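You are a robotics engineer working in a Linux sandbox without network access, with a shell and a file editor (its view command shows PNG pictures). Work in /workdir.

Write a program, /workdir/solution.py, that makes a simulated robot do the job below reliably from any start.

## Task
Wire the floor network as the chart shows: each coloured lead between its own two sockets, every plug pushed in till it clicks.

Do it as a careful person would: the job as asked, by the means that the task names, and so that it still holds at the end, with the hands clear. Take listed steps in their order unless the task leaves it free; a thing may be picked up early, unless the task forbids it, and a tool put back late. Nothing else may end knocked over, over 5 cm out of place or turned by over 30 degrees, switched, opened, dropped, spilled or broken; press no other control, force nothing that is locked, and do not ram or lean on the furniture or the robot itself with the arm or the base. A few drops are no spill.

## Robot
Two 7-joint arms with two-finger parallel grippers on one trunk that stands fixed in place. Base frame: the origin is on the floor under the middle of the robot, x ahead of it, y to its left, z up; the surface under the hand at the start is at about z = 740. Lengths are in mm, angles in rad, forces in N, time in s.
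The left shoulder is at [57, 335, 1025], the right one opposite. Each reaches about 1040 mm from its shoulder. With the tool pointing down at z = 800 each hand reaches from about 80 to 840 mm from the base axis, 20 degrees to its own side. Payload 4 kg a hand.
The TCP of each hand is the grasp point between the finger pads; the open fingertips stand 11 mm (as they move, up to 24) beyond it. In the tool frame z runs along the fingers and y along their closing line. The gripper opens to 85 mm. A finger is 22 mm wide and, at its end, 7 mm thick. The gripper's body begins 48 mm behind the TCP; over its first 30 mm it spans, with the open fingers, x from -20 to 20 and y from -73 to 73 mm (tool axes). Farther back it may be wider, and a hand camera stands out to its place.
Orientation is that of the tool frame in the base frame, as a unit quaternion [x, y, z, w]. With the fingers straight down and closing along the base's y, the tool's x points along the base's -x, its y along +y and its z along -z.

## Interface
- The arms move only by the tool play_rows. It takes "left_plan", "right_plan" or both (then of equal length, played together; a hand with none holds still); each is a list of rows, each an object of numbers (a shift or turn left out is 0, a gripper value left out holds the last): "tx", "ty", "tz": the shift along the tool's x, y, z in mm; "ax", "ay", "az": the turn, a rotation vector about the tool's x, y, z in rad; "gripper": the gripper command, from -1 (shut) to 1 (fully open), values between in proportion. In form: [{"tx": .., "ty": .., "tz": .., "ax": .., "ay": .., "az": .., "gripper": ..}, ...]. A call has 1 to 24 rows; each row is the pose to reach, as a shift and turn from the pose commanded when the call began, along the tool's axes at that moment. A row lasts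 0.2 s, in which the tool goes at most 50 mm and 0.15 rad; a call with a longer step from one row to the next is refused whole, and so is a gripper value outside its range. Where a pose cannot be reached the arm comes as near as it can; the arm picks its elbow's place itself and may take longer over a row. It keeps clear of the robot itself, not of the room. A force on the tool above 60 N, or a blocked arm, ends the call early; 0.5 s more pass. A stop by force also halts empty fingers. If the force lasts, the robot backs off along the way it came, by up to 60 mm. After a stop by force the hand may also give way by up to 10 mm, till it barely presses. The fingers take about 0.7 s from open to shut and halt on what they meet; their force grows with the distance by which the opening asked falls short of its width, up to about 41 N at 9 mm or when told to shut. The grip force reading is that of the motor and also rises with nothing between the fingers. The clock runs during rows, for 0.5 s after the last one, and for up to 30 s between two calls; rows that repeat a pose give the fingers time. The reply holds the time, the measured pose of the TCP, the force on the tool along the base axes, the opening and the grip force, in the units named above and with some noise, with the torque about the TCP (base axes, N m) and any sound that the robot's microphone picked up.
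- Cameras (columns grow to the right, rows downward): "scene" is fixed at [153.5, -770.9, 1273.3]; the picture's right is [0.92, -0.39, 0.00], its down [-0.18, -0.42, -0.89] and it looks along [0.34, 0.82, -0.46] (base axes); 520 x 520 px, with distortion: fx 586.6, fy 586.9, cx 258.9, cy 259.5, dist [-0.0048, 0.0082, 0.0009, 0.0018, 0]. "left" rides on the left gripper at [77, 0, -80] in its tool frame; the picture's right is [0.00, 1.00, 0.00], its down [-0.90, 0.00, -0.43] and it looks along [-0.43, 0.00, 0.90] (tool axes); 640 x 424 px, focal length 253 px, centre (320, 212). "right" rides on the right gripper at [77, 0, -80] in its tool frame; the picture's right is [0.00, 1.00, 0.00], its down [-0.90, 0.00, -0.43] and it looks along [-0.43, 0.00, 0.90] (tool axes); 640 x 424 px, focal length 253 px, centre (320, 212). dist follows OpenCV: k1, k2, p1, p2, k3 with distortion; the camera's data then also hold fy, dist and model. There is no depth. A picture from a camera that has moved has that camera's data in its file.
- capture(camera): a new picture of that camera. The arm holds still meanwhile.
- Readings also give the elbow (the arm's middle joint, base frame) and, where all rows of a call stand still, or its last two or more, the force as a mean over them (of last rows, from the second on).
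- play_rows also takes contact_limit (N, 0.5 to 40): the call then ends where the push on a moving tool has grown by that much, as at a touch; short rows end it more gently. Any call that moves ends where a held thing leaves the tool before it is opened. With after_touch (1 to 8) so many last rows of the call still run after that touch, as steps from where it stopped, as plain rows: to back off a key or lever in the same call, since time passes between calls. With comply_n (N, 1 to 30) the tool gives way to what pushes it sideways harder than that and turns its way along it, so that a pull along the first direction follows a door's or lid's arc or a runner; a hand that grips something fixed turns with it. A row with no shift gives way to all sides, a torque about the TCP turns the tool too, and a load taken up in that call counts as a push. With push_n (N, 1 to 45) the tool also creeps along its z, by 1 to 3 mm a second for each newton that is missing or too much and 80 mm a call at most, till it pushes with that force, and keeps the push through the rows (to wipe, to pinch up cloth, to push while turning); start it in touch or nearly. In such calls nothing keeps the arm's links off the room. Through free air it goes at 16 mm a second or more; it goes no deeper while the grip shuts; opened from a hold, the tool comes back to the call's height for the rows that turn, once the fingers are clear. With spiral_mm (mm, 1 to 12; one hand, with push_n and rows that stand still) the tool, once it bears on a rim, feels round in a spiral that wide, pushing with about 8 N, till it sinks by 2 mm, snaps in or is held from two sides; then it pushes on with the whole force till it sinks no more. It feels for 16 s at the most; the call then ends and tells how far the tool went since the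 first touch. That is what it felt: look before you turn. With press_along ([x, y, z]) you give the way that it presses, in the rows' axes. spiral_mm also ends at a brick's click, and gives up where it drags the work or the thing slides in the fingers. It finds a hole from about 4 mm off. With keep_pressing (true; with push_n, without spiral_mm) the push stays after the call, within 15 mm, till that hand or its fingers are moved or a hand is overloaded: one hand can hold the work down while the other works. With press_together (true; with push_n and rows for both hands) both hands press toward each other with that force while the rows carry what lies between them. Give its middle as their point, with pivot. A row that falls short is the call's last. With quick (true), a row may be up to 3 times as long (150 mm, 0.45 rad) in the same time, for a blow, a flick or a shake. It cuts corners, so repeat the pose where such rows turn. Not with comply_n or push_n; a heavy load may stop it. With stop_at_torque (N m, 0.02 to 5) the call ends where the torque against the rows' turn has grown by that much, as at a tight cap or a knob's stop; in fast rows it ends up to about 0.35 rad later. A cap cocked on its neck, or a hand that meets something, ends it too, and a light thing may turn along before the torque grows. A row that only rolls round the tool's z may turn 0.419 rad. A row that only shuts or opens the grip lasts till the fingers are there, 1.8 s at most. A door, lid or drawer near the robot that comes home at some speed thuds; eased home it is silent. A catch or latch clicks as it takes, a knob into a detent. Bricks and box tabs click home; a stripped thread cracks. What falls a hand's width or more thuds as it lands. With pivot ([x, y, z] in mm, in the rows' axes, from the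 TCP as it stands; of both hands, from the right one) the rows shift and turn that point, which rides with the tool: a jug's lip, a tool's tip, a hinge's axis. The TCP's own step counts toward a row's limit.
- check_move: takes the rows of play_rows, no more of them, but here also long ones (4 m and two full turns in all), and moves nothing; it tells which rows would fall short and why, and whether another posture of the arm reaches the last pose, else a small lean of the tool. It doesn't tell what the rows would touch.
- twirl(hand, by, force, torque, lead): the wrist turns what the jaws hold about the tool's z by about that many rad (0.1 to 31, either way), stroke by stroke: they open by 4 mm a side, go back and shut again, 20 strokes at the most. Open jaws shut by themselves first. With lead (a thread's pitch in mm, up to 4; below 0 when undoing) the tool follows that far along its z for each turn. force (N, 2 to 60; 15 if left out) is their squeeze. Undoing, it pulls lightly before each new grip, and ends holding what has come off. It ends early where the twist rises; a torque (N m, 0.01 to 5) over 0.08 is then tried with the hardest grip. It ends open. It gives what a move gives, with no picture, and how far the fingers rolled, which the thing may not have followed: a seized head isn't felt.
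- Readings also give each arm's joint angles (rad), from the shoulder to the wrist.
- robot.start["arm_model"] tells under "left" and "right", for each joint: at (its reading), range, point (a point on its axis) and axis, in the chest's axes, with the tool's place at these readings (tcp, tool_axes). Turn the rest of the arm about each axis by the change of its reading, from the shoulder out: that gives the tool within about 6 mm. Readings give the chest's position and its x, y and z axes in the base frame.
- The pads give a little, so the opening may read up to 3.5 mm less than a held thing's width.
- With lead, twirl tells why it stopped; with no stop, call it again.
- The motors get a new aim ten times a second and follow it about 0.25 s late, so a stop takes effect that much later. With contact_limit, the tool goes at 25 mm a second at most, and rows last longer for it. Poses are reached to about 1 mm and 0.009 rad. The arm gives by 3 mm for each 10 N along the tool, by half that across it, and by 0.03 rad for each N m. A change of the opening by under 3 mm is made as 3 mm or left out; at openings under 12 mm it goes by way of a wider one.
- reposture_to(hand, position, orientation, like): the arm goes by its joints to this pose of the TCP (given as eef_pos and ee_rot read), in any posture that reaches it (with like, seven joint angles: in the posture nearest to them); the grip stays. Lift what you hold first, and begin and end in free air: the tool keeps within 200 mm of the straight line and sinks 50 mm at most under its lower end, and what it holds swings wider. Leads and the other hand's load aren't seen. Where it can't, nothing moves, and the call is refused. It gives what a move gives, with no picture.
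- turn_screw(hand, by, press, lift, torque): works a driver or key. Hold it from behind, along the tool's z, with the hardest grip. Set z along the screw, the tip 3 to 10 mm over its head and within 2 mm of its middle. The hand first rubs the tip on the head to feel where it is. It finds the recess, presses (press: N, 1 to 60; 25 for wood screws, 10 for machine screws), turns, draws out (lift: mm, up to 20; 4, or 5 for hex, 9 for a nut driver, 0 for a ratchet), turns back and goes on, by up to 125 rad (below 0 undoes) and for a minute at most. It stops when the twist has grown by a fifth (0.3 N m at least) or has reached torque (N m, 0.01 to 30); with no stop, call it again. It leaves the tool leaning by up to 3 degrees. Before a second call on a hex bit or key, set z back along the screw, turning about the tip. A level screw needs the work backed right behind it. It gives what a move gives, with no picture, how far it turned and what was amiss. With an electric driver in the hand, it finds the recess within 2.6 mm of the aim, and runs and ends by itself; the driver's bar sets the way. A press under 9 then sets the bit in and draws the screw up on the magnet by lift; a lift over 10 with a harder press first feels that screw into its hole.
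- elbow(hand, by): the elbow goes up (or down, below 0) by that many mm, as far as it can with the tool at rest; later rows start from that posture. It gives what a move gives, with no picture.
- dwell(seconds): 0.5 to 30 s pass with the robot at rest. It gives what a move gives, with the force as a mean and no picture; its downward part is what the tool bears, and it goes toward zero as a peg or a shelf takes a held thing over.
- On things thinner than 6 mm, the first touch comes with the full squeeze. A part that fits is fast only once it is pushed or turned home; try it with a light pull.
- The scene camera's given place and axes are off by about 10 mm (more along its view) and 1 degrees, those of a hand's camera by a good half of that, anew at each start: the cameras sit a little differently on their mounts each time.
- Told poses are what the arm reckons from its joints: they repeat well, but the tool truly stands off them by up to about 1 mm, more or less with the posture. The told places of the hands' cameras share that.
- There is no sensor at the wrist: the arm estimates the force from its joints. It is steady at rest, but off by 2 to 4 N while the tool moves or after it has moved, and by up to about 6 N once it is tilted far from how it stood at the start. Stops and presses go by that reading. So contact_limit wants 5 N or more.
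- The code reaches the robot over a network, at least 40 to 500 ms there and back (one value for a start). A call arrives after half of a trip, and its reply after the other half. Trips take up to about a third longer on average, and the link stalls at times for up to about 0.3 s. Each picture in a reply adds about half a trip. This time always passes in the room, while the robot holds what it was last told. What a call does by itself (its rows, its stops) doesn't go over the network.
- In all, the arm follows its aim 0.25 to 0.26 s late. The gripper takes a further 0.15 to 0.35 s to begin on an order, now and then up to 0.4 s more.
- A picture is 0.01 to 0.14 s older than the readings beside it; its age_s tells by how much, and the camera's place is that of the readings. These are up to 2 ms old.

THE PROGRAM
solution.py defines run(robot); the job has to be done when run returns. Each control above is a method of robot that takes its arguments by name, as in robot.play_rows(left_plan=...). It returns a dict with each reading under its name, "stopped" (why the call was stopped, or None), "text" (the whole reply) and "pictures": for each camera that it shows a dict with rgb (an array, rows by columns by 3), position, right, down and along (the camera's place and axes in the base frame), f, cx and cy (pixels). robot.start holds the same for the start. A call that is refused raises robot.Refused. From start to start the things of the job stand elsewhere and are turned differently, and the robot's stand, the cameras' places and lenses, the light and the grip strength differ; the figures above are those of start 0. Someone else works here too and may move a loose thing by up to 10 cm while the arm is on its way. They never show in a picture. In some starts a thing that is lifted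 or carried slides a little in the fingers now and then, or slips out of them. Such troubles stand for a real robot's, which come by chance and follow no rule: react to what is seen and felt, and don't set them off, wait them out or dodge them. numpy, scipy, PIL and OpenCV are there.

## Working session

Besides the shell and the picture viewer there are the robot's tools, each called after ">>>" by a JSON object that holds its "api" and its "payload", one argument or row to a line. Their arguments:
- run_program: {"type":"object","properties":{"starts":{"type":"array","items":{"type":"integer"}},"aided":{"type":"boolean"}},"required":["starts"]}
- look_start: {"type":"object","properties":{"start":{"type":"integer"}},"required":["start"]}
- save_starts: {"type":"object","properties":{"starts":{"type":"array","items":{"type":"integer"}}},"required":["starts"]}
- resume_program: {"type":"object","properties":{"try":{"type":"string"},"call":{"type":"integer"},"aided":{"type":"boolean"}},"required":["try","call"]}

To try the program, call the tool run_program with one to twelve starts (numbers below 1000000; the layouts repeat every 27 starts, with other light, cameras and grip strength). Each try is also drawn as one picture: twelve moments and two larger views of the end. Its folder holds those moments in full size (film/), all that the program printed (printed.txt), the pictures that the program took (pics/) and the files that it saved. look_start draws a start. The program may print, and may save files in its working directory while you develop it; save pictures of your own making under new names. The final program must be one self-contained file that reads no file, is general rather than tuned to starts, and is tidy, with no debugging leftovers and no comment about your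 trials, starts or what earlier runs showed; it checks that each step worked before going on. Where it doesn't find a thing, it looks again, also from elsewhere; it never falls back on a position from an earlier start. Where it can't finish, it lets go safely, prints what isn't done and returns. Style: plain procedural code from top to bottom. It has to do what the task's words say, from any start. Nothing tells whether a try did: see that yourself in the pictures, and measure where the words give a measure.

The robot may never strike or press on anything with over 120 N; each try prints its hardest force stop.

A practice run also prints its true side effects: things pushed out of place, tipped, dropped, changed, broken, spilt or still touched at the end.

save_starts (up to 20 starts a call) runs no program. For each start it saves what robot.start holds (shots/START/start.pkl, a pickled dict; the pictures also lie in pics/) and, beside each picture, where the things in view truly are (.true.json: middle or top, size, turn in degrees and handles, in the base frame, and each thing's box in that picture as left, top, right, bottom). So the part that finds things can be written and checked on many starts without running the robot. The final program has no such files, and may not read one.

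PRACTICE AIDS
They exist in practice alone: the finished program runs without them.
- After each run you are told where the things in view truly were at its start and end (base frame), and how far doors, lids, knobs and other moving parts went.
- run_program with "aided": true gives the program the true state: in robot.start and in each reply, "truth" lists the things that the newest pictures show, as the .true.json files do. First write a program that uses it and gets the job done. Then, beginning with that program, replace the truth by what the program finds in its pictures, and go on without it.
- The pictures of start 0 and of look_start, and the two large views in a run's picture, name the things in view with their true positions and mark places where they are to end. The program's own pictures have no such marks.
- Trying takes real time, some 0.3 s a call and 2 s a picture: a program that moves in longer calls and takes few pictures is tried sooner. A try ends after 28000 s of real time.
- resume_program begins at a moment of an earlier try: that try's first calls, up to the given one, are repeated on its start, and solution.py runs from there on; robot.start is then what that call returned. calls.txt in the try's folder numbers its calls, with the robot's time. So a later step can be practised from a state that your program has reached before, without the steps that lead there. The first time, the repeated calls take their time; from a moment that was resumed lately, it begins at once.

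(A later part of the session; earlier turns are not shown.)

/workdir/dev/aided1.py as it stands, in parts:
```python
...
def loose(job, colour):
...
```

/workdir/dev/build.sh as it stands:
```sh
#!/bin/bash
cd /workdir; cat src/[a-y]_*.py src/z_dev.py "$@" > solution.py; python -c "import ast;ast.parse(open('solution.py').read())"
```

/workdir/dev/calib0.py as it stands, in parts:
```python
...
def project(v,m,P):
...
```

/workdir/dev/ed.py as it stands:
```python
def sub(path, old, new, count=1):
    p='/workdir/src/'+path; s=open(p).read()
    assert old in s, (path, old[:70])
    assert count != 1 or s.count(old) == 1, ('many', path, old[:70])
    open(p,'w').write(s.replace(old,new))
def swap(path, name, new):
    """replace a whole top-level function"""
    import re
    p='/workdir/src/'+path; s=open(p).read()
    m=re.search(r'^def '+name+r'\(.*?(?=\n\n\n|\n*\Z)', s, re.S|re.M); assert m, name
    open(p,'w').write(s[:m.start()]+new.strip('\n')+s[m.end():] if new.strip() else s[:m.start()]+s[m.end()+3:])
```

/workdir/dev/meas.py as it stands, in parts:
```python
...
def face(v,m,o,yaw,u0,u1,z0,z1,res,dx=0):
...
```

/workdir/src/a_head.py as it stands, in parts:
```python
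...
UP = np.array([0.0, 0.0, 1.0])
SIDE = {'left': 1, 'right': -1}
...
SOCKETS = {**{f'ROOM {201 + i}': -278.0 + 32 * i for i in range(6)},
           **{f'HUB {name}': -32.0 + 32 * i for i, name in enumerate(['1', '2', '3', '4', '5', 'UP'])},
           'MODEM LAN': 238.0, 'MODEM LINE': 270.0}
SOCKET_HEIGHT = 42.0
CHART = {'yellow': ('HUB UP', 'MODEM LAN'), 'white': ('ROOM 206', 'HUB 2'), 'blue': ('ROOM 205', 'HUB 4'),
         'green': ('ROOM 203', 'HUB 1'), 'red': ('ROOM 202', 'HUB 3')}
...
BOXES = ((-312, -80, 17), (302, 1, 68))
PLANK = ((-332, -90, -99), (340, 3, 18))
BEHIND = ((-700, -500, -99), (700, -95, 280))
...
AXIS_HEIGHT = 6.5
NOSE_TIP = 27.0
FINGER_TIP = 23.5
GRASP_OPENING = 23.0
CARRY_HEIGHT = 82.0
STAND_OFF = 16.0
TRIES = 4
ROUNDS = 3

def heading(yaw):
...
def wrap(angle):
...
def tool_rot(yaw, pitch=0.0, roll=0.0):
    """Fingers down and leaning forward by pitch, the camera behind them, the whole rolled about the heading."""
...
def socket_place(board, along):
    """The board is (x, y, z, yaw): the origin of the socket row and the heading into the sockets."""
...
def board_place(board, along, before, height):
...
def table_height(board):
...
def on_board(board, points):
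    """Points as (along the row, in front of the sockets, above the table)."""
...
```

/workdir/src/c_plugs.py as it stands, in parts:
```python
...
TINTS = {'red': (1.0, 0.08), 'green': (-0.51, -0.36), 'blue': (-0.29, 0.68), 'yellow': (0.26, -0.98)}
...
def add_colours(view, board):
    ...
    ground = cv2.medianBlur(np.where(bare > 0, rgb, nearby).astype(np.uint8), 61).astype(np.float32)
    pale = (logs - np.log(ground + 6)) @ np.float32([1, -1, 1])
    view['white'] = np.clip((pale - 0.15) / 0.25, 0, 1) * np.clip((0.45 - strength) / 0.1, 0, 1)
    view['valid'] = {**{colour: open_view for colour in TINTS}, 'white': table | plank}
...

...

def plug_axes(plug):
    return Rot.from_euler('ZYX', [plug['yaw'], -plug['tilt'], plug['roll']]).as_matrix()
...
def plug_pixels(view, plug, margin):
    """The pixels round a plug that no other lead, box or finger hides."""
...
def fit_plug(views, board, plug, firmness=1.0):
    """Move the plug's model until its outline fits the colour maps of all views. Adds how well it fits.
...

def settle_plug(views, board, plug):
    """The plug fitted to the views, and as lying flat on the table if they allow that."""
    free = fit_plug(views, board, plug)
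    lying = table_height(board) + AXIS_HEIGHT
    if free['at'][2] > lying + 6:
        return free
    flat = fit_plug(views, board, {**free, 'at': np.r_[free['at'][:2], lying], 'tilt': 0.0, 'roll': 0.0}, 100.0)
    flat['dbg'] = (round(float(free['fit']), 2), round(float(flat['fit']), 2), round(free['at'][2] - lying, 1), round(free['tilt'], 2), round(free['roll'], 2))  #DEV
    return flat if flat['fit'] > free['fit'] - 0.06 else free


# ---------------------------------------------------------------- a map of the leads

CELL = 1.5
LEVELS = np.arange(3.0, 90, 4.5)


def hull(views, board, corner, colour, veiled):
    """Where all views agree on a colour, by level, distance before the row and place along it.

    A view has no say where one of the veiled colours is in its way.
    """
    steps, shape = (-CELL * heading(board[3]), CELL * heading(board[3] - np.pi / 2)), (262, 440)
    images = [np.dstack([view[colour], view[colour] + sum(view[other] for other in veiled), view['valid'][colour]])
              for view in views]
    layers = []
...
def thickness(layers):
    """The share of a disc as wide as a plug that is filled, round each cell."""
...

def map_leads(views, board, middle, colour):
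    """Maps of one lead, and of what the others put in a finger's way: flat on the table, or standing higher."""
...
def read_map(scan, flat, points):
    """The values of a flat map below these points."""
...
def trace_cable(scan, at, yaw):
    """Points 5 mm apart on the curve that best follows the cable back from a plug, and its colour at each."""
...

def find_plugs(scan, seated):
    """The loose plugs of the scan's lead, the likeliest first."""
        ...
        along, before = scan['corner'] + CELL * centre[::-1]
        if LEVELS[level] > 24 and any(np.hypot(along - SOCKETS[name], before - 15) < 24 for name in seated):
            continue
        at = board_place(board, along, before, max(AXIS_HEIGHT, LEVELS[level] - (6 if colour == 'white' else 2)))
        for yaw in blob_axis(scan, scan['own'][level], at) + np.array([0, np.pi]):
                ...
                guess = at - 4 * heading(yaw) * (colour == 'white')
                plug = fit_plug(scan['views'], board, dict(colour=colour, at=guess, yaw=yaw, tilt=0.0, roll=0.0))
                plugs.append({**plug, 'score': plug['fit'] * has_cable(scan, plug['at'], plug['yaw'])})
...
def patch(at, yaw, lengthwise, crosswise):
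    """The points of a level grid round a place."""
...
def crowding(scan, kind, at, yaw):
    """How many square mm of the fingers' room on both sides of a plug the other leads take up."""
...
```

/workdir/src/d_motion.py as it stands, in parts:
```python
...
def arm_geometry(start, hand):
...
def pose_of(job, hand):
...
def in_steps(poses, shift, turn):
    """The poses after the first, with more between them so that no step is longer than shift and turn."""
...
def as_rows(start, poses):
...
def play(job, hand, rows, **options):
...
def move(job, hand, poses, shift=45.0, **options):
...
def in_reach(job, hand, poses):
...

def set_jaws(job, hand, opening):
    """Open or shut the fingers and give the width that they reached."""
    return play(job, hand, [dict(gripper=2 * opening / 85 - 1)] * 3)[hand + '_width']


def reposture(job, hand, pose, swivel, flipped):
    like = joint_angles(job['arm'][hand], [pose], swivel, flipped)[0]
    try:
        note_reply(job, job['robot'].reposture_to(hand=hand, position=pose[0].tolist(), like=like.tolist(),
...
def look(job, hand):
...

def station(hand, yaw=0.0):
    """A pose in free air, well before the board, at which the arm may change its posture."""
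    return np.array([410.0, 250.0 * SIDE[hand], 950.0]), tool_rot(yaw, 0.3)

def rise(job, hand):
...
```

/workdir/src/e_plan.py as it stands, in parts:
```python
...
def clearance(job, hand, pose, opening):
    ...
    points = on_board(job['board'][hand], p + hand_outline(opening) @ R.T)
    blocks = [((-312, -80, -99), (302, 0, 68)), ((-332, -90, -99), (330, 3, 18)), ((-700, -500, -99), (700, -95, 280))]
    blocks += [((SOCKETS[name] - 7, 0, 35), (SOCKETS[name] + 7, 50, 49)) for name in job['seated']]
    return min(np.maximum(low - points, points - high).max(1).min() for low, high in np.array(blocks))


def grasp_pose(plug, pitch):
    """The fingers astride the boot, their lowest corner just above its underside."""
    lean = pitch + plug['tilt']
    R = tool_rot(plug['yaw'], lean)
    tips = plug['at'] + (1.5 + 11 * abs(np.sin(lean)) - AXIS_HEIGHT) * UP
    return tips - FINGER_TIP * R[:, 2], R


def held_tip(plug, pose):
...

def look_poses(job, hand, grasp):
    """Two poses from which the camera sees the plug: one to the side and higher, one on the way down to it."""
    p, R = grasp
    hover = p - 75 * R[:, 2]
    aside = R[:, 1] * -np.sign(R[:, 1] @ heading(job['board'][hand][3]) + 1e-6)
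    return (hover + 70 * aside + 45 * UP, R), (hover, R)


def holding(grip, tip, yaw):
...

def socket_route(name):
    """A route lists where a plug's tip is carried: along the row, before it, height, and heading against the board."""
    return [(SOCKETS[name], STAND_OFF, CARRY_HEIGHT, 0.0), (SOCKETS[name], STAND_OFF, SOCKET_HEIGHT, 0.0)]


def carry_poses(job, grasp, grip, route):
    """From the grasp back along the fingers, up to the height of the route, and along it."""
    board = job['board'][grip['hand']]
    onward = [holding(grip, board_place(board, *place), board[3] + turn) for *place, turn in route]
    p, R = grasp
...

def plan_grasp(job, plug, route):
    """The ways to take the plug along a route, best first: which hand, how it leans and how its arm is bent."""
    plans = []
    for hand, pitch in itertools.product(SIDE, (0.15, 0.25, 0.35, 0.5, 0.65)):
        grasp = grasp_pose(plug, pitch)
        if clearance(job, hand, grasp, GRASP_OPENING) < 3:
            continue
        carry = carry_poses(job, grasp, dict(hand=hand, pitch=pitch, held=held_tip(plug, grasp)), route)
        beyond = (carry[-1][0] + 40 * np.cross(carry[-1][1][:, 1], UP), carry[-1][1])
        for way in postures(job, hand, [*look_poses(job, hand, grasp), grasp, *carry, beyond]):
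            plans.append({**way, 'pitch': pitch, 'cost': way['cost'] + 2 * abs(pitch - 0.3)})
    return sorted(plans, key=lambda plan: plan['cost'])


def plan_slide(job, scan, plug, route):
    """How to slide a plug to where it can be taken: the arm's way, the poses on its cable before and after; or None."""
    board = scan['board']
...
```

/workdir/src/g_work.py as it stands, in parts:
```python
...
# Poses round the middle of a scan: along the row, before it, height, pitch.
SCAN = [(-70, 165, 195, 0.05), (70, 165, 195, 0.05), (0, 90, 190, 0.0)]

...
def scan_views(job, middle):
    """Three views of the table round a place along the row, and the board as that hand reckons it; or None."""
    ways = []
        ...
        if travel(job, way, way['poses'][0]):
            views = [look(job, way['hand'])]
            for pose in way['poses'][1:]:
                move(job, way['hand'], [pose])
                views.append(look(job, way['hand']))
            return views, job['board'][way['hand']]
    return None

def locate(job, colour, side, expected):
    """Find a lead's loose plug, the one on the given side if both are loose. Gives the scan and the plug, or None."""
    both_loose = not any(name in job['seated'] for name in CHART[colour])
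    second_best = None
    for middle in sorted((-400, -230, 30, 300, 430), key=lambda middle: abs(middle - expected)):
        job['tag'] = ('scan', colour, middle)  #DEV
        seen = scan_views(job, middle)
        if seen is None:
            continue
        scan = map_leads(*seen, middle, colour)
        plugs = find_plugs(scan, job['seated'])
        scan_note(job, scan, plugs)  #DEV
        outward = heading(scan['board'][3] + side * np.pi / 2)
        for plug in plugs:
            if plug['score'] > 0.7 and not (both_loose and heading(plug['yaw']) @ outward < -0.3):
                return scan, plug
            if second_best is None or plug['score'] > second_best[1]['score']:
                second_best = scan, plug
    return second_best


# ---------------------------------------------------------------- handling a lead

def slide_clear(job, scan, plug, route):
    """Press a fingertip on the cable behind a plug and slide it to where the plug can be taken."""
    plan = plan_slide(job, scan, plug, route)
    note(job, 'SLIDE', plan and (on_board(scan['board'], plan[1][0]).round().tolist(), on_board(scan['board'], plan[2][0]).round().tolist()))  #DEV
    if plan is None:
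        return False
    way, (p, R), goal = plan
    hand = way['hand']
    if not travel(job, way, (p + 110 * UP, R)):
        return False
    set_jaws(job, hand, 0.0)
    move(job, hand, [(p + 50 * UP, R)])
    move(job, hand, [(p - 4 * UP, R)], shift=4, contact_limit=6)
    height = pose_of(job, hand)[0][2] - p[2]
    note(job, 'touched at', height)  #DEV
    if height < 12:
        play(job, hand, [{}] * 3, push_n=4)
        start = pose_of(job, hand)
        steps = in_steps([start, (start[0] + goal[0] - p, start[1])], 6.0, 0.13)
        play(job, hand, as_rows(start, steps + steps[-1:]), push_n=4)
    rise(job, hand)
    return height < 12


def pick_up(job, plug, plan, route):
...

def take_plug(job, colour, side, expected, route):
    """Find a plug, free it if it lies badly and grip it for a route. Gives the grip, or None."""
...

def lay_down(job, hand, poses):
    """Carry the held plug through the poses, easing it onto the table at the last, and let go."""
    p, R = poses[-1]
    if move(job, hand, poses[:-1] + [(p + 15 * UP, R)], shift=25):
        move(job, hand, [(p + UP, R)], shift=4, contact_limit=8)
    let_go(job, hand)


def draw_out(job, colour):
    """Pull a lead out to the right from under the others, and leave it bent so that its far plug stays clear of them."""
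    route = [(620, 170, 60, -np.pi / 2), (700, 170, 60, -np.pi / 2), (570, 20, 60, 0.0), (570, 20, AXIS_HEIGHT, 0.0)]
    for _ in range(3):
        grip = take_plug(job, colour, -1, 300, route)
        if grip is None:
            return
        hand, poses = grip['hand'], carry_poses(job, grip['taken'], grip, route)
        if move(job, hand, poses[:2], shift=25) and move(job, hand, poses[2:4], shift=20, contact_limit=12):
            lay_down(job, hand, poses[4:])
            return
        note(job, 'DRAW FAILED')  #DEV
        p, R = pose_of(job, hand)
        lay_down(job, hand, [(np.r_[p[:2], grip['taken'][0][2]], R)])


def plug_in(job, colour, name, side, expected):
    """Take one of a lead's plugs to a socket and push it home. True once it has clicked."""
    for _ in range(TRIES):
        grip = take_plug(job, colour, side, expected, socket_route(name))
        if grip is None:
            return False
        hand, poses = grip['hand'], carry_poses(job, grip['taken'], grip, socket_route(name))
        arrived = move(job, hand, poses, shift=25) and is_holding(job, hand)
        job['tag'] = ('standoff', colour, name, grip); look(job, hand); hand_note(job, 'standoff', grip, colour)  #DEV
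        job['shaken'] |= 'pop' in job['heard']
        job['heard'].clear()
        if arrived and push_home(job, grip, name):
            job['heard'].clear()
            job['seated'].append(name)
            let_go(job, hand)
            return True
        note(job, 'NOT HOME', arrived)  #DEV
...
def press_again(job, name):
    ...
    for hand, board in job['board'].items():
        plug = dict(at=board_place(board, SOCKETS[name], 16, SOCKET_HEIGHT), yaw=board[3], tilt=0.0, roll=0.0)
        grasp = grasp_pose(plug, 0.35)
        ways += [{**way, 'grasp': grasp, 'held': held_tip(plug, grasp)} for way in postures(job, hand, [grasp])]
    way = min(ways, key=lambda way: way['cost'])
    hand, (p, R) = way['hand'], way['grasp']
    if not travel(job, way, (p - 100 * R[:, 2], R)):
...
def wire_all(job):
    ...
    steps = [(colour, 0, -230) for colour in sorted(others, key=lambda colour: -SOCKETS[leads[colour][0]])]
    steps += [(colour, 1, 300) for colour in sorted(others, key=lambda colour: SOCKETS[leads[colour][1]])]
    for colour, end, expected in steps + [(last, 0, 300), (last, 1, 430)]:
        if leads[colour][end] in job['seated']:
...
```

View /workdir/view/a.png

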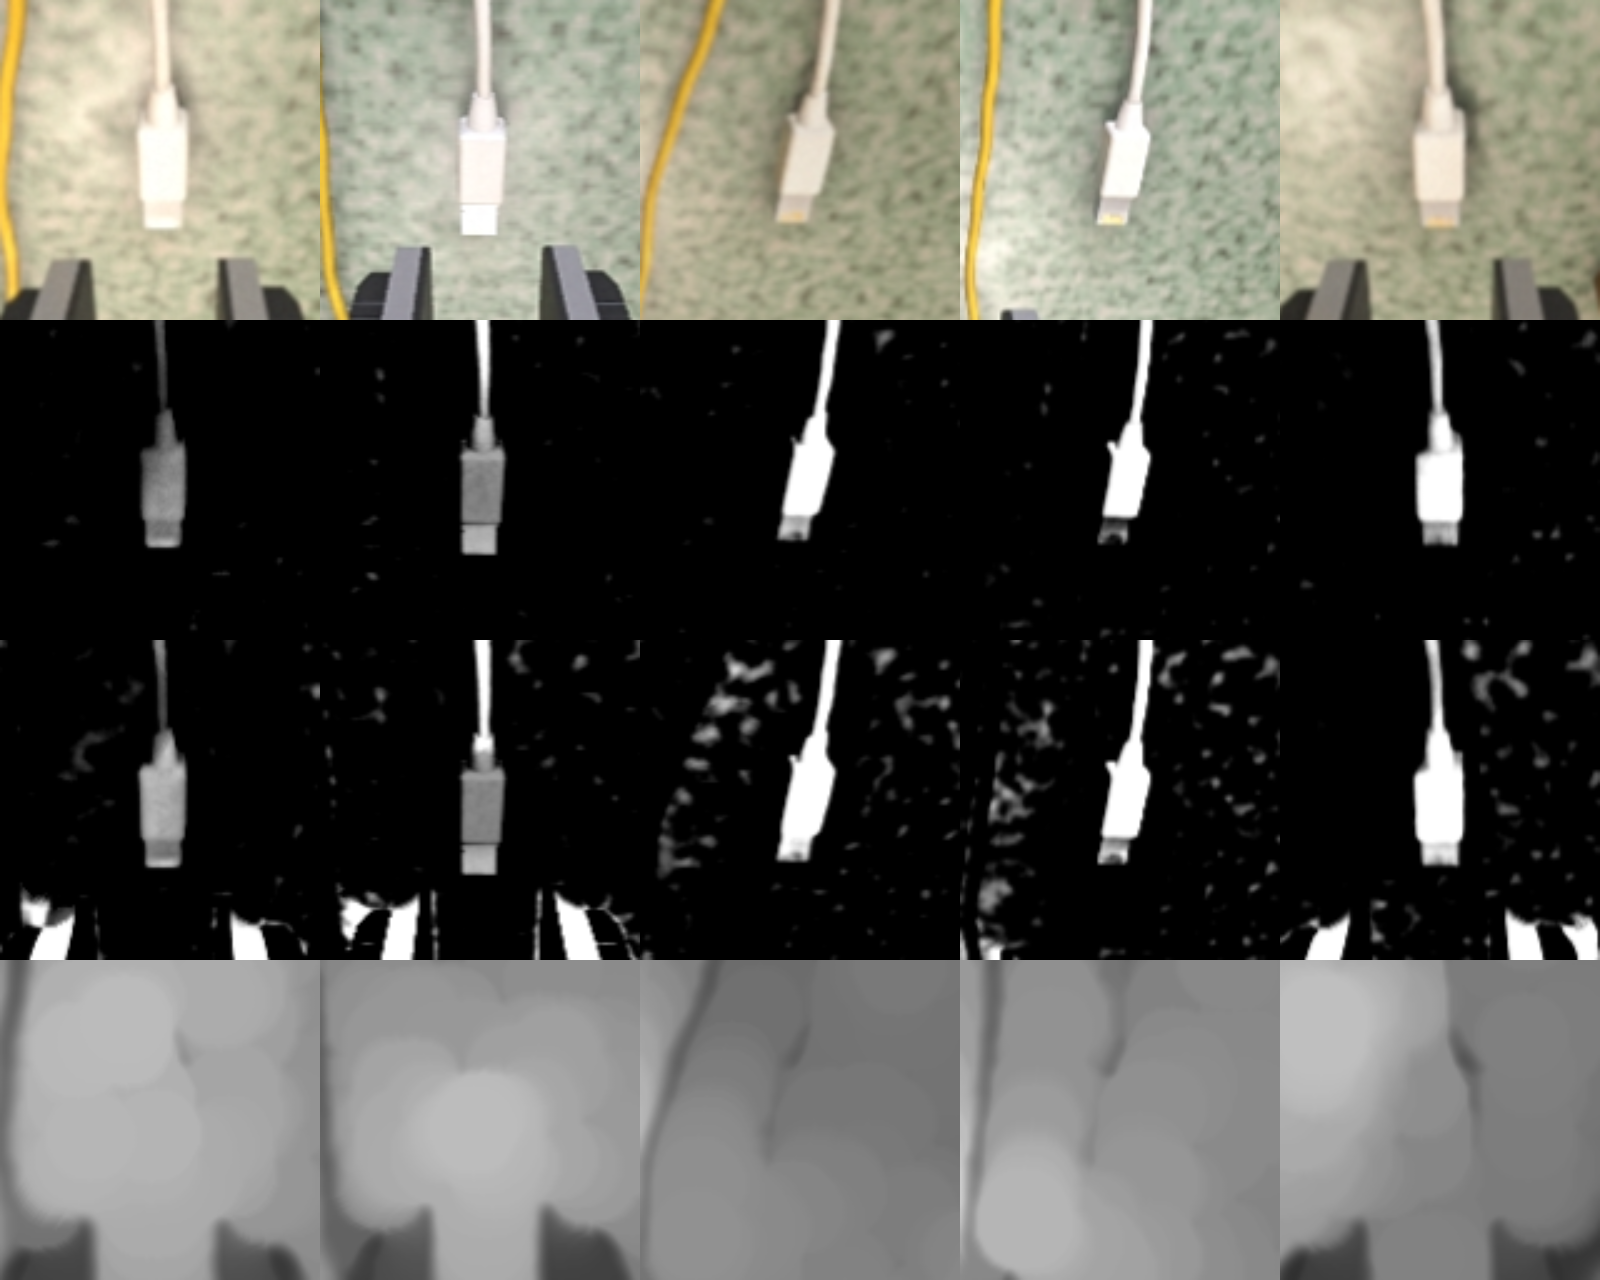

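```bash
cd /workdir && python - <<'EOF'
exec(open('/workdir/dev/ed.py').read())
sub('c_plugs.py', '''    pale = (logs - np.log(ground + 6)) @ np.float32([1, -1, 1])
    view['white'] = np.clip((pale - 0.15) / 0.25, 0, 1)''', '''    level, ground = logs @ np.float32([1, -1, 1]), np.log(ground + 6) @ np.float32([1, -1, 1])
    pale = (level - ground) / np.clip(2 * (np.log(261) - ground), 0.45, 1)  # glare leaves less room for contrast
    view['white'] = np.clip((pale - 0.15) / 0.25, 0, 1)''')
# seated plugs are hidden from the scan
sub('c_plugs.py', '''def plug_axes(plug):''', '''def seated_plug(board, name):
    return dict(at=board_place(board, SOCKETS[name], 16, SOCKET_HEIGHT), yaw=board[3], tilt=0.0, roll=0.0)


def lying_flat(board, plug):
    return {**plug, 'at': np.r_[plug['at'][:2], table_height(board) + AXIS_HEIGHT], 'tilt': 0.0, 'roll': 0.0}


def plug_axes(plug):''')
swap('c_plugs.py', 'settle_plug', '''
def settle_plug(views, board, plug):
    """The plug fitted to the views, and as lying flat on the table if they allow that."""
    free = fit_plug(views, board, plug)
    if free['at'][2] > table_height(board) + AXIS_HEIGHT + 6:
        return free
    flat = fit_plug(views, board, lying_flat(board, free), 100.0)
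    flat['dbg'] = (round(float(free['fit']), 2), round(float(flat['fit']), 2), round(free['at'][2] - flat['at'][2], 1), round(free['tilt'], 2), round(free['roll'], 2))  #DEV
    return flat if flat['fit'] > free['fit'] - 0.06 else free


def gold_shown(views, plug, quarters):
    """How much more golden the end of the nose is than its root, on the face so many quarter turns from the top."""
    axes = plug_axes({**plug, 'roll': plug['roll'] + quarters * np.pi / 2})
    strip = np.array([[(x, y, 5.8 if quarters % 2 else 4.0) for y in (-2.5, 0, 2.5)] for x in (18, 19, 23, 24, 25, 26)])
    total, weight = 0.0, 0.05
    for view in views:
        sight = view['p'] - plug['at']
        facing = max(0.0, axes[:, 2] @ sight / np.linalg.norm(sight) - 0.15)
        columns, rows = np.moveaxis(project(view, plug['at'] + strip @ axes.T), -1, 0)
        gold = map_coordinates(view['tint'] @ [1, -1], [rows, columns], order=1).mean(1)
        total += facing * (gold[2:].max() - gold[:2].mean())
        weight += facing
    return total / weight
''')
swap('c_plugs.py', 'map_leads', '''
def map_leads(views, board, middle, colour, seated):
    """Maps of one lead without its seated plug, and of what the others put in a finger's way: lying flat, or higher."""
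    for view, name in itertools.product(views, set(CHART[colour]) & set(seated)):
        columns, rows = plug_pixels(view, {**seated_plug(board, name), 'colour': colour}, 1.0).T
        view['valid'][colour] = view['valid'][colour].copy()
        view['valid'][colour][rows, columns] = False
    corner = np.array([middle - 330.0, -90.0])
    others = np.max([hull(views, board, corner, other, []) for other in CHART if other != colour], 0)
    plugs = cv2.dilate((thickness(others[1:3]).max(0) > 0.75).astype(np.float32), np.ones((7, 7)))
    return dict(views=views, board=board, corner=corner, colour=colour,
                own=hull(views, board, corner, colour, [other for other in TINTS if other != colour]),
                flat=others[0], high=np.maximum(plugs, np.clip(2 * others[LEVELS > 22].max(0) - 1, 0, 1)))
''')
sub('c_plugs.py', '(262, 440)', '(290, 440)')
sub('c_plugs.py', '''        if LEVELS[level] > 24 and any(np.hypot(along - SOCKETS[name], before - 15) < 24 for name in seated):
            continue
''', '')
sub('c_plugs.py', 'def find_plugs(scan, seated):', 'def find_plugs(scan):')
sub('c_plugs.py', "plug = fit_plug(scan['views'], board, dict(colour", "plug = settle_plug(scan['views'], board, dict(colour")

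sub('e_plan.py', '''    blocks = [((-312, -80, -99), (302, 0, 68)), ((-332, -90, -99), (330, 3, 18)), ((-700, -500, -99), (700, -95, 280))]
    blocks += [((SOCKETS[name] - 7, 0, 35), (SOCKETS[name] + 7, 50, 49)) for name in job['seated']]
    return min(np.maximum(low - points, points - high).max(1).min() for low, high in np.array(blocks))''',
'''    seated = [((SOCKETS[name] - 7, 0, 35), (SOCKETS[name] + 7, 50, 49)) for name in job['seated']]
    blocks = np.array([BOXES, PLANK, BEHIND] + seated)
    return min(np.maximum(low - points, points - high).max(1).min() for low, high in blocks)''')
swap('e_plan.py', 'grasp_pose', '''
def grasp_pose(plug, pitch):
    """The fingers astride the boot, their lowest corner just above its underside, or above a cable that flanks it."""
    lean = pitch + plug['tilt']
    R = tool_rot(plug['yaw'], lean)
    tips = plug['at'] + ((5.5 if plug.get('flanked') else 1.5) + 11 * abs(np.sin(lean)) - AXIS_HEIGHT) * UP
    return tips - FINGER_TIP * R[:, 2], R
''')
swap('e_plan.py', 'look_poses', '''
def look_poses(job, hand, grasp):
    """Poses from which the camera sees a plug: from each side that has room, and last on the way down to it."""
    p, R = grasp
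    hover = p - 75 * R[:, 2]
    sides = [(hover + aside * R[:, 1] + 35 * UP, R) for aside in (-90, 90)]
    return [pose for pose in sides if clearance(job, hand, pose, GRASP_OPENING) > 5] + [(hover, R)]
''')
swap('e_plan.py', 'holding', '''
def holding(grip, tip, yaw, roll=0.0):
    """The pose that puts the held plug level, with its tip at a place, with this heading and rolled about it."""
    R = tool_rot(yaw, grip['pitch'], roll)
    return tip - R @ grip['held'], R
''')
swap('e_plan.py', 'socket_route', '''
def socket_route(name):
    """A route lists where a plug's tip is carried: along the row, before it, height, turn from the sockets, roll."""
    return [(SOCKETS[name], STAND_OFF, height, 0.0, 0.0) for height in (CARRY_HEIGHT, SOCKET_HEIGHT)]
''')
sub('e_plan.py', "board[3] + turn) for *place, turn in route]", "board[3] + turn, roll) for *place, turn, roll in route]")
swap('e_plan.py', 'plan_grasp', '''
def plan_grasp(job, plug, route):
    """The best way to take the plug along a route: which hand, how it leans and how its arm is bent; or None."""
    plans = []
    for hand, pitch in itertools.product(SIDE, (0.15, 0.25, 0.35, 0.5, 0.65)):
        grasp = grasp_pose(plug, pitch)
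        carry = carry_poses(job, grasp, dict(hand=hand, pitch=pitch, held=held_tip(plug, grasp)), route)
        if min(clearance(job, hand, pose, GRASP_OPENING) for pose in (grasp, carry[-1])) < 3:
            continue
        p, R = carry[-1]
        beyond = (p + 40 * R @ [-np.cos(pitch), 0, np.sin(pitch)], R)
        for way in postures(job, hand, [*look_poses(job, hand, grasp), grasp, *carry, beyond]):
            liked = 0.1 if plug.get('flanked') else 0.3
            plans.append({**way, 'pitch': pitch, 'route': route, 'cost': way['cost'] + 2 * abs(pitch - liked)})
    return cheapest(plans)
''')
sub('e_plan.py', 'def plan_grasp(', '''def cheapest(ways):
    return min(ways, key=lambda way: way['cost'], default=None)


def plan_grasp(''')
swap('e_plan.py', 'plan_slide', '''
def free_shifts(job, scan, plug, lengths):
    """The shifts that leave a plug well on the table and its lead slack, the shortest and least crowded first."""
    board = scan['board']
    fixed = [socket_place(board, SOCKETS[name]) for name in CHART[plug['colour']] if name in job['seated']]
    options = []
    for length, turn in itertools.product(lengths, np.arange(12) * np.pi / 6):
        shift = length * heading(plug['yaw'] + turn)
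        goal = plug['at'] + shift
        along, before, _ = on_board(board, goal)
        taut = any(np.linalg.norm(goal - end) > max(420, np.linalg.norm(plug['at'] - end)) for end in fixed)
        if -530 < along < 570 and 30 < before < 255 and not taut:
            crowd = [crowding(scan, 'high', at, plug['yaw']) / 40 + crowding(scan, 'flat', at, plug['yaw']) / 200
                     for at in plug['at'] + np.outer([0.4, 0.7, 1, 1.15], shift)]
            options.append((np.dot(crowd, [0.2, 0.4, 1, 0.4]) + length / 100 + 0.5 * (np.cos(turn) > 0.6), shift))
    return [shift for _, shift in sorted(options, key=lambda option: option[0])]


def plan_slide(job, scan, plug, route):
    """How to slide a plug to where it can be taken: the arm's way, the pose on its cable and the shift; or None."""
    board = scan['board']
    cable, shown = trace_cable(scan, plug['at'], plug['yaw'])
    spots = []
    for i, offset in itertools.product(range(4, len(cable), 2), (-7, 0, 7)):
        spot = np.r_[cable[i, :2], table_height(board) + 5] - offset * heading(board[3])
        under = patch(spot, board[3], np.arange(-14, 15, 2), np.arange(-10, 11, 2))
        covered = 4 * read_map(scan, scan['flat'] + 3 * scan['high'], under).sum()
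        if shown[i] > 0.4 and on_board(board, spot)[1] < 280:
            spots.append((covered / 100 + i / 20 + abs(offset) / 50, spot))
    R = tool_rot(board[3])
    for shift in free_shifts(job, scan, plug, (40, 65, 95, 130)):
        swing = shift @ heading(plug['yaw'] + np.pi / 2) / 180
        outcomes = [{**plug, 'at': plug['at'] + part * shift, 'yaw': plug['yaw'] + turn}
                    for part, turn in ((0.7, 0.0), (1.0, swing))]
        if not all(plan_grasp(job, lying_flat(board, moved), route) for moved in outcomes):
            continue
        for _, spot in sorted(spots, key=lambda option: option[0]):
            poses = [(spot + part * shift + FINGER_TIP * UP, R) for part in (0.0, 0.5, 1.0)]
            ways = [way for hand in SIDE if min(clearance(job, hand, pose, 0.0) for pose in poses) > 2
                    for way in postures(job, hand, poses)]
            if ways:
                return cheapest(ways), poses[0], shift
    return None


def plan_roll(job, scan, plug, way_round):
    """How to lay a plug down rolled so far that it settles on its next face; or None."""
    board = scan['board']
    for shift in free_shifts(job, scan, plug, (20, 60, 110)):
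        for turn in wrap(plug['yaw'] - board[3]) * np.array([1.0, 0.6, 0.3]):
            along, before, _ = on_board(board, plug['at'] + shift + NOSE_TIP * heading(board[3] + turn))
            route = [(along, before, height, turn, part * ROLL * way_round) for height, part in ((50, 0), (50, 1), (22, 1))]
            plan = 90 < before < 230 and plan_grasp(job, plug, route)
            if plan:
                return plan
    return None
''')
sub('a_head.py', 'STAND_OFF = 16.0\n', 'STAND_OFF = 16.0\nROLL = 1.05\n')
EOF
python - <<'EOF'
exec(open('/workdir/dev/lib.py').read())
# lowest point of the hand below the plug's axis when rolled
for pitch in (0.15,0.35,0.5):
    plug=dict(at=np.array([0,0,6.5]),yaw=0.0,tilt=0.0,roll=0.0); g=grasp_pose(plug,pitch); grip=dict(pitch=pitch,held=held_tip(plug,g))
    print(pitch,[[round(float(((p:=holding(grip,np.zeros(3),0.0,r))[0]+hand_outline(o)@p[1].T)[:,2].min()),1) for o in (14,23)] for r in (0.9,1.0,1.05,1.1,1.2)])
EOF
```

```text
0.15 [[-14.1, -17.6], [-15.7, -18.3], [-20.1, -21.8], [-24.4, -26.2], [-33.4, -34.6]]
0.35 [[-14.1, -17.6], [-18.6, -20.3], [-22.7, -24.5], [-26.8, -28.6], [-35.7, -36.6]]
0.5 [[-14.1, -17.6], [-21.7, -23.4], [-25.5, -27.3], [-29.3, -31.2], [-38.1, -38.6]]
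```

```bash
cd /workdir && python - <<'EOF'
exec(open('/workdir/dev/ed.py').read())
sub('e_plan.py', '(50, 1), (22, 1))', '(50, 1), (26, 1))')
sub('g_work.py', 'SCAN = [(-70, 165, 195, 0.05), (70, 165, 195, 0.05), (0, 90, 190, 0.0)]', 'SCAN = [(-70, 180, 190, 0.05), (70, 180, 190, 0.05), (70, 90, 190, 0.0), (-70, 90, 190, 0.0)]')
sub('g_work.py', '"""Three views of the table round', '"""Views of the table round')
sub('g_work.py', '''            views = [look(job, way['hand'])]
            for pose in way['poses'][1:]:
                move(job, way['hand'], [pose])
                views.append(look(job, way['hand']))
            return views, job['board'][way['hand']]''', '''            set_jaws(job, way['hand'], 0.0)
            return look_from(job, way['hand'], way['poses']), job['board'][way['hand']]''')
sub('d_motion.py', '''def station(hand, yaw=0.0):''', '''def look_from(job, hand, poses):
    """A view from each pose; the hand stands at the first."""
    views = [look(job, hand)]
    for pose in poses[1:]:
        move(job, hand, [pose])
        views.append(look(job, hand))
    return views


def station(hand):''')
sub('d_motion.py', 'tool_rot(yaw, 0.3)', 'tool_rot(0.0, 0.3)')
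swap('d_motion.py', 'set_jaws', '''
def set_jaws(job, hand, opening):
    """Open or shut the fingers and give the width that they reached."""
    for _ in range(3):
        if not play(job, hand, [dict(gripper=2 * opening / 85 - 1)] * 3)['stopped']:
            break
    return job['now'][hand + '_width']
''')
swap('g_work.py', 'locate', '''
def locate(job, colour, side, expected):
    """Find a lead's loose plug, the one on the given side if both are loose. Gives the scan and the plug, or None."""
    both_loose = not any(name in job['seated'] for name in CHART[colour])
    first = np.clip(expected, -400, 430)
    others = sorted((-380, -130, 130, 380), key=lambda middle: abs(middle - first))
    second_best = None
    for middle in [first] + [middle for middle in others if abs(middle - first) > 60]:
        job['tag'] = ('scan', colour, middle)  #DEV
        seen = scan_views(job, middle)
        if seen is None:
            continue
        scan = map_leads(*seen, middle, colour, job['seated'])
        plugs = find_plugs(scan)
        scan_note(job, scan, plugs)  #DEV
        outward = heading(scan['board'][3] + side * np.pi / 2)
        for plug in plugs:
            plug['flanked'] = crowding(scan, 'flat', plug['at'], plug['yaw']) > 40
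            if plug['score'] > 0.7 and not (both_loose and heading(plug['yaw']) @ outward < -0.3):
                return scan, plug
            if second_best is None or plug['score'] > second_best[1]['score']:
                second_best = scan, plug
    return second_best
''')
swap('g_work.py', 'slide_clear', '''
def slide_clear(job, scan, plug, route):
    """Press a fingertip on the cable behind a plug and slide it to where the plug can be taken. True if it slid."""
    plan = plan_slide(job, scan, plug, route)
    note(job, 'SLIDE', plan and (on_board(scan['board'], plan[1][0]).round().tolist(), on_board(scan['board'], plan[1][0] + plan[2]).round().tolist()))  #DEV
    if plan is None:
        return False
    way, (p, R), shift = plan
    hand = way['hand']
    if not travel(job, way, (p + 110 * UP, R)):
        return False
    set_jaws(job, hand, 0.0)
    move(job, hand, [(p + 50 * UP, R)])
    move(job, hand, [(p - 4 * UP, R)], shift=4, contact_limit=6)
    height = pose_of(job, hand)[0][2] - p[2]
    note(job, 'touched at', height)  #DEV
    if height < 12:
        play(job, hand, [{}] * 3, push_n=4)
        start = pose_of(job, hand)
        steps = in_steps([start, (start[0] + shift, start[1])], 6.0, 0.13)
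        play(job, hand, as_rows(start, steps + steps[-1:]), push_n=4)
    rise(job, hand)
    return height < 12
''')
swap('g_work.py', 'pick_up', '''
def pick_up(job, plug, plan):
    """Look at the plug from close by and shut the fingers on its boot. Gives the grip, or None."""
    hand, board = plan['hand'], job['board'][plan['hand']]
    poses = look_poses(job, hand, grasp_pose(plug, plan['pitch']))
    if not travel(job, plan, poses[0]):
        note(job, 'OUTCOME no way')  #DEV
        return None
    set_jaws(job, hand, GRASP_OPENING)
    job['tag'] = ('close', plug['colour'], plan, plug)  #DEV
    views = look_from(job, hand, poses)
    plug = settle_plug(views, board, plug)
    plug_note(job, 'close', plug)  #DEV
    p, R = grasp = grasp_pose(plug, plan['pitch'])
    grip = {**plan, 'held': held_tip(plug, grasp), 'gold': [gold_shown(views, plug, face) for face in (-1, 0, 1)]}
    if (plug['fit'] < 0.68 or clearance(job, hand, grasp, GRASP_OPENING) < 0
            or not in_reach(job, hand, [grasp] + carry_poses(job, grasp, grip))):
        note(job, 'OUTCOME', plug['fit'], clearance(job, hand, grasp, GRASP_OPENING))  #DEV
        return None
    move(job, hand, [(p - 25 * R[:, 2], R)])
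    move(job, hand, [grasp], shift=5, contact_limit=8)
    note(job, 'short by', np.linalg.norm(pose_of(job, hand)[0] - p), 'flanked', plug['flanked'], 'gold', np.round(grip['gold'], 2).tolist())  #DEV
    if np.linalg.norm(pose_of(job, hand)[0] - p) < 6.5 and 13.0 < set_jaws(job, hand, 0.0) < 15.5:
        grip.update(taken=pose_of(job, hand), held=held_tip(plug, pose_of(job, hand)))
        hand_note(job, 'grasped', grip, plug['colour'])  #DEV
        job['tag'] = ('held', plug['colour'], grip, plug); look(job, hand)  #DEV
        return grip
    note(job, 'BAD GRASP', job['now'][hand + '_width'])  #DEV
    job['tag'] = ('bad', plug['colour'], plan); look(job, hand)  #DEV
    let_go(job, hand)
    return None
''')
sub('e_plan.py', 'def carry_poses(job, grasp, grip, route):', 'def carry_poses(job, grasp, grip):')
sub('e_plan.py', '''    onward = [holding(grip, board_place(board, *place), board[3] + turn, roll) for *place, turn, roll in route]''', '''    onward = [holding(grip, board_place(board, *place), board[3] + turn, roll) for *place, turn, roll in grip['route']]''')
sub('e_plan.py', '''        carry = carry_poses(job, grasp, dict(hand=hand, pitch=pitch, held=held_tip(plug, grasp)), route)''', '''        carry = carry_poses(job, grasp, dict(hand=hand, pitch=pitch, route=route, held=held_tip(plug, grasp)))''')
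swap('g_work.py', 'take_plug', '''
def lay_down(job, hand, poses):
    """Carry the held plug through the poses, easing it onto the table at the last, and let go."""
    p, R = poses[-1]
    if move(job, hand, poses[:-1] + [(p + 15 * UP, R)], shift=25):
        move(job, hand, [(p + UP, R)], shift=4, contact_limit=8)
    let_go(job, hand)


def roll_needed(job, grip):
    """Which way round the gripped plug has to roll to have its contacts on top; 0 if they are there."""
    left, top, right = grip['gold']
    if job['now'][grip['hand'] + '_width'] < 14.15:  # the boot is a little less high than wide
        return 1 if left > right else -1
    return 0


def roll_over(job, scan, plug, way_round):
    """Turn a plug that lies on the table onto its next face."""
    plan = plan_roll(job, scan, plug, way_round)
    note(job, 'ROLL', way_round, plan)  #DEV
    grip = plan and pick_up(job, plug, plan)
    if grip:
        poses = carry_poses(job, grip['taken'], grip)
        lay_down(job, grip['hand'], poses)
        rise(job, grip['hand'])
        move(job, grip['hand'], [(pose_of(job, grip['hand'])[0], poses[0][1])])


def take_plug(job, colour, side, expected, route):
    """Find a plug, free it or turn it over if it lies badly, and grip it for a route. Gives the grip, or None."""
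    failures = 0
    for attempt in range(10):
        found = locate(job, colour, side, expected)
        if found is None:
            return None
        scan, plug = found
        expected = on_board(scan['board'], plug['at'])[0]
        plan = plan_grasp(job, plug, route)
        crowded = crowding(scan, 'high', plug['at'], plug['yaw']) > 25
        note(job, '===', colour, side, on_board(scan['board'], plug['at']).round(), 'crowd', crowding(scan, 'high', plug['at'], plug['yaw']), crowding(scan, 'flat', plug['at'], plug['yaw']), plan and [round(float(v), 2) if isinstance(v, float) else v for k, v in plan.items() if k != 'route'])  #DEV
        if plan is None or failures or (crowded and attempt < 2):
            if slide_clear(job, scan, plug, route):
                failures = 0
                continue
        grip = plan and pick_up(job, plug, plan)
        if grip is None:
            failures += 1
            if failures == 3:
                return None
            continue
        way_round = roll_needed(job, grip)
        if way_round == 0:
            return grip
        let_go(job, grip['hand'])
        roll_over(job, scan, plug, way_round)
    return None
''')
s=open('/workdir/src/g_work.py').read()
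i=s.rindex('def lay_down('); j=s.index('def draw_out(')
open('/workdir/src/g_work.py','w').write(s[:i]+s[j:])
sub('g_work.py', "route = [(620, 170, 60, -np.pi / 2), (700, 170, 60, -np.pi / 2), (570, 20, 60, 0.0), (570, 20, AXIS_HEIGHT, 0.0)]",
 "route = [(620, 170, 60, -1.57, 0), (700, 170, 60, -1.57, 0), (570, 20, 60, 0, 0), (570, 20, AXIS_HEIGHT, 0, 0)]")
sub('g_work.py', "carry_poses(job, grip['taken'], grip, route)", "carry_poses(job, grip['taken'], grip)")
sub('g_work.py', "carry_poses(job, grip['taken'], grip, socket_route(name))", "carry_poses(job, grip['taken'], grip)")
sub('g_work.py', "        plug = dict(at=board_place(board, SOCKETS[name], 16, SOCKET_HEIGHT), yaw=board[3], tilt=0.0, roll=0.0)\n", "        plug = seated_plug(board, name)\n")
sub('g_work.py', "    way = min(ways, key=lambda way: way['cost'])\n", "    way = cheapest(ways)\n")
sub('g_work.py', "steps += [(colour, 1, 300) for", "steps += [(colour, 1, SOCKETS[leads[colour][0]] + 400) for")
sub('g_work.py', "[(last, 0, 300), (last, 1, 430)]", "[(last, 0, 150), (last, 1, 430)]")
sub('g_work.py', "take_plug(job, colour, -1, 300, route)", "take_plug(job, colour, -1, 380, route)")
EOF
cat > dev/x_roll.py <<'EOF'


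def run(robot):
    global ROLL
    job = dict(robot=robot, now=robot.start, arm={hand: arm_geometry(robot.start, hand) for hand in SIDE},
               hand='left', mount={}, board={}, seated=[], heard=[], shaken=False)
    get_ready(job)
    for colour, name, first in (('white', 'ROOM 206', 1), ('green', 'ROOM 203', -1)):
        plug_in(job, colour, name, 1, -230)
        expected = 250
        for way in np.array([1, 1, -1, -1, -1, 1, 0]) * first:
            found = locate(job, colour, -1, expected)
            if not found: break
            scan, plug = found
            expected = on_board(scan['board'], plug['at'])[0]
            if not plan_grasp(job, plug, socket_route('HUB 2')):
                slide_clear(job, scan, plug, socket_route('HUB 2'))
                scan, plug = locate(job, colour, -1, expected)
            if way: roll_over(job, scan, plug, way)
        plug_in(job, colour, CHART[colour][1], -1, expected)
EOF
dev/build.sh dev/x_roll.py
```

```text
(no output)
```

>>> {"api": "run_program", "payload": {
  "starts": [16,21],
  "aided": true
}}

```text
start 16: the program ran to its end; ended at 895 s after 603 calls; force stops 0; side effects: none; picture: runs/019_start16/film.png
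truly, at the start (base frame, mm): red lead middle [380.0, -47.0, 743.0]; red plug middle [409.0, 219.0, 747.0], turned -6.0 degrees; red plug middle [348.0, -313.0, 747.0], turned 173.0 degrees; green lead middle [341.0, -204.0, 743.0]; green plug middle [378.0, 61.0, 747.0], turned -8.0 degrees; green plug middle [304.0, -469.0, 747.0], turned 172.0 degrees; yellow lead middle [413.0, -265.0, 744.0]; yellow plug middle [439.0, 0.0, 747.0], turned -1.0 degrees; yellow plug middle [387.0, -532.0, 747.0], turned 173.0 degrees; blue lead middle [433.0, -63.0, 744.0]; blue plug middle [462.0, 203.0, 747.0], turned -5.0 degrees; blue plug middle [379.0, -323.0, 747.0], turned 158.0 degrees; white lead middle [489.0, -103.0, 743.0]; white plug middle [540.0, 159.0, 747.0], turned -11.0 degrees; white plug middle [438.0, -366.0, 747.0], turned 169.0 degrees; separator leaflet middle [728.0, -434.0, 873.0], turned 83.0 degrees
truly, at the end (base frame, mm): red lead middle [376.0, -45.0, 743.0]; red plug middle [410.0, 220.0, 747.0], turned -3.0 degrees; red plug middle [344.0, -311.0, 747.0], turned 174.0 degrees; green lead middle [429.0, 13.0, 761.0]; green plug middle [574.0, 86.0, 782.0], turned -97.0 degrees; green plug middle [551.0, -93.0, 782.0], turned -97.0 degrees; yellow lead middle [413.0, -265.0, 744.0]; yellow plug middle [439.0, 0.0, 747.0], turned -2.0 degrees; yellow plug middle [387.0, -532.0, 747.0], turned 173.0 degrees; blue lead middle [433.0, -63.0, 744.0]; blue plug middle [462.0, 203.0, 747.0], turned -5.0 degrees; blue plug middle [380.0, -323.0, 747.0], turned 158.0 degrees; white lead middle [420.0, -41.0, 759.0]; white plug middle [562.0, -9.0, 782.0], turned -98.0 degrees; white plug middle [546.0, -126.0, 782.0], turned -97.0 degrees; wiring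 chart middle [786.0, 18.0, 862.0], turned -100.0 degrees

start 21: the program ran to its end; ended at 1149 s after 653 calls; force stops 0; side effects: none; picture: runs/019_start21/film.png
truly, at the start (base frame, mm): red lead middle [474.0, 313.0, 743.0]; red plug middle [508.0, 579.0, 747.0], turned -7.0 degrees; red plug middle [419.0, 52.0, 747.0], turned 159.0 degrees; green lead middle [438.0, 44.0, 743.0]; green plug middle [431.0, 311.0, 747.0], turned 2.0 degrees; green plug middle [446.0, -224.0, 747.0], turned -178.0 degrees; yellow lead middle [547.0, -67.0, 743.0]; yellow plug middle [514.0, 198.0, 747.0], turned 7.0 degrees; yellow plug middle [581.0, -332.0, 747.0], turned -173.0 degrees; blue lead middle [626.0, 297.0, 743.0]; blue plug middle [608.0, 563.0, 747.0], turned 4.0 degrees; blue plug middle [645.0, 30.0, 747.0], turned -176.0 degrees; white lead middle [604.0, 20.0, 743.0]; white plug middle [595.0, 287.0, 747.0], turned 2.0 degrees; white plug middle [613.0, -247.0, 747.0], turned -178.0 degrees
truly, at the end (base frame, mm): red lead middle [477.0, 305.0, 747.0]; red plug middle [508.0, 569.0, 747.0], turned 3.0 degrees; red plug middle [413.0, 46.0, 747.0], turned 163.0 degrees; green lead middle [513.0, 257.0, 760.0]; green plug middle [637.0, 364.0, 782.0], turned -83.0 degrees; green plug middle [657.0, 184.0, 781.0], turned -84.0 degrees; yellow lead middle [543.0, -66.0, 743.0]; yellow plug middle [581.0, -331.0, 747.0], turned -174.0 degrees; blue lead middle [626.0, 297.0, 743.0]; blue plug middle [608.0, 563.0, 747.0], turned 4.0 degrees; blue plug middle [645.0, 30.0, 747.0], turned -176.0 degrees; white lead middle [519.0, 193.0, 758.0]; white plug middle [648.0, 269.0, 782.0], turned -84.0 degrees; white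 plug middle [661.0, 152.0, 782.0], turned -83.0 degrees; wiring chart middle [877.0, 360.0, 862.0], turned -88.0 degrees; separator leaflet middle [909.0, -105.0, 873.0], turned 96.0 degrees
```

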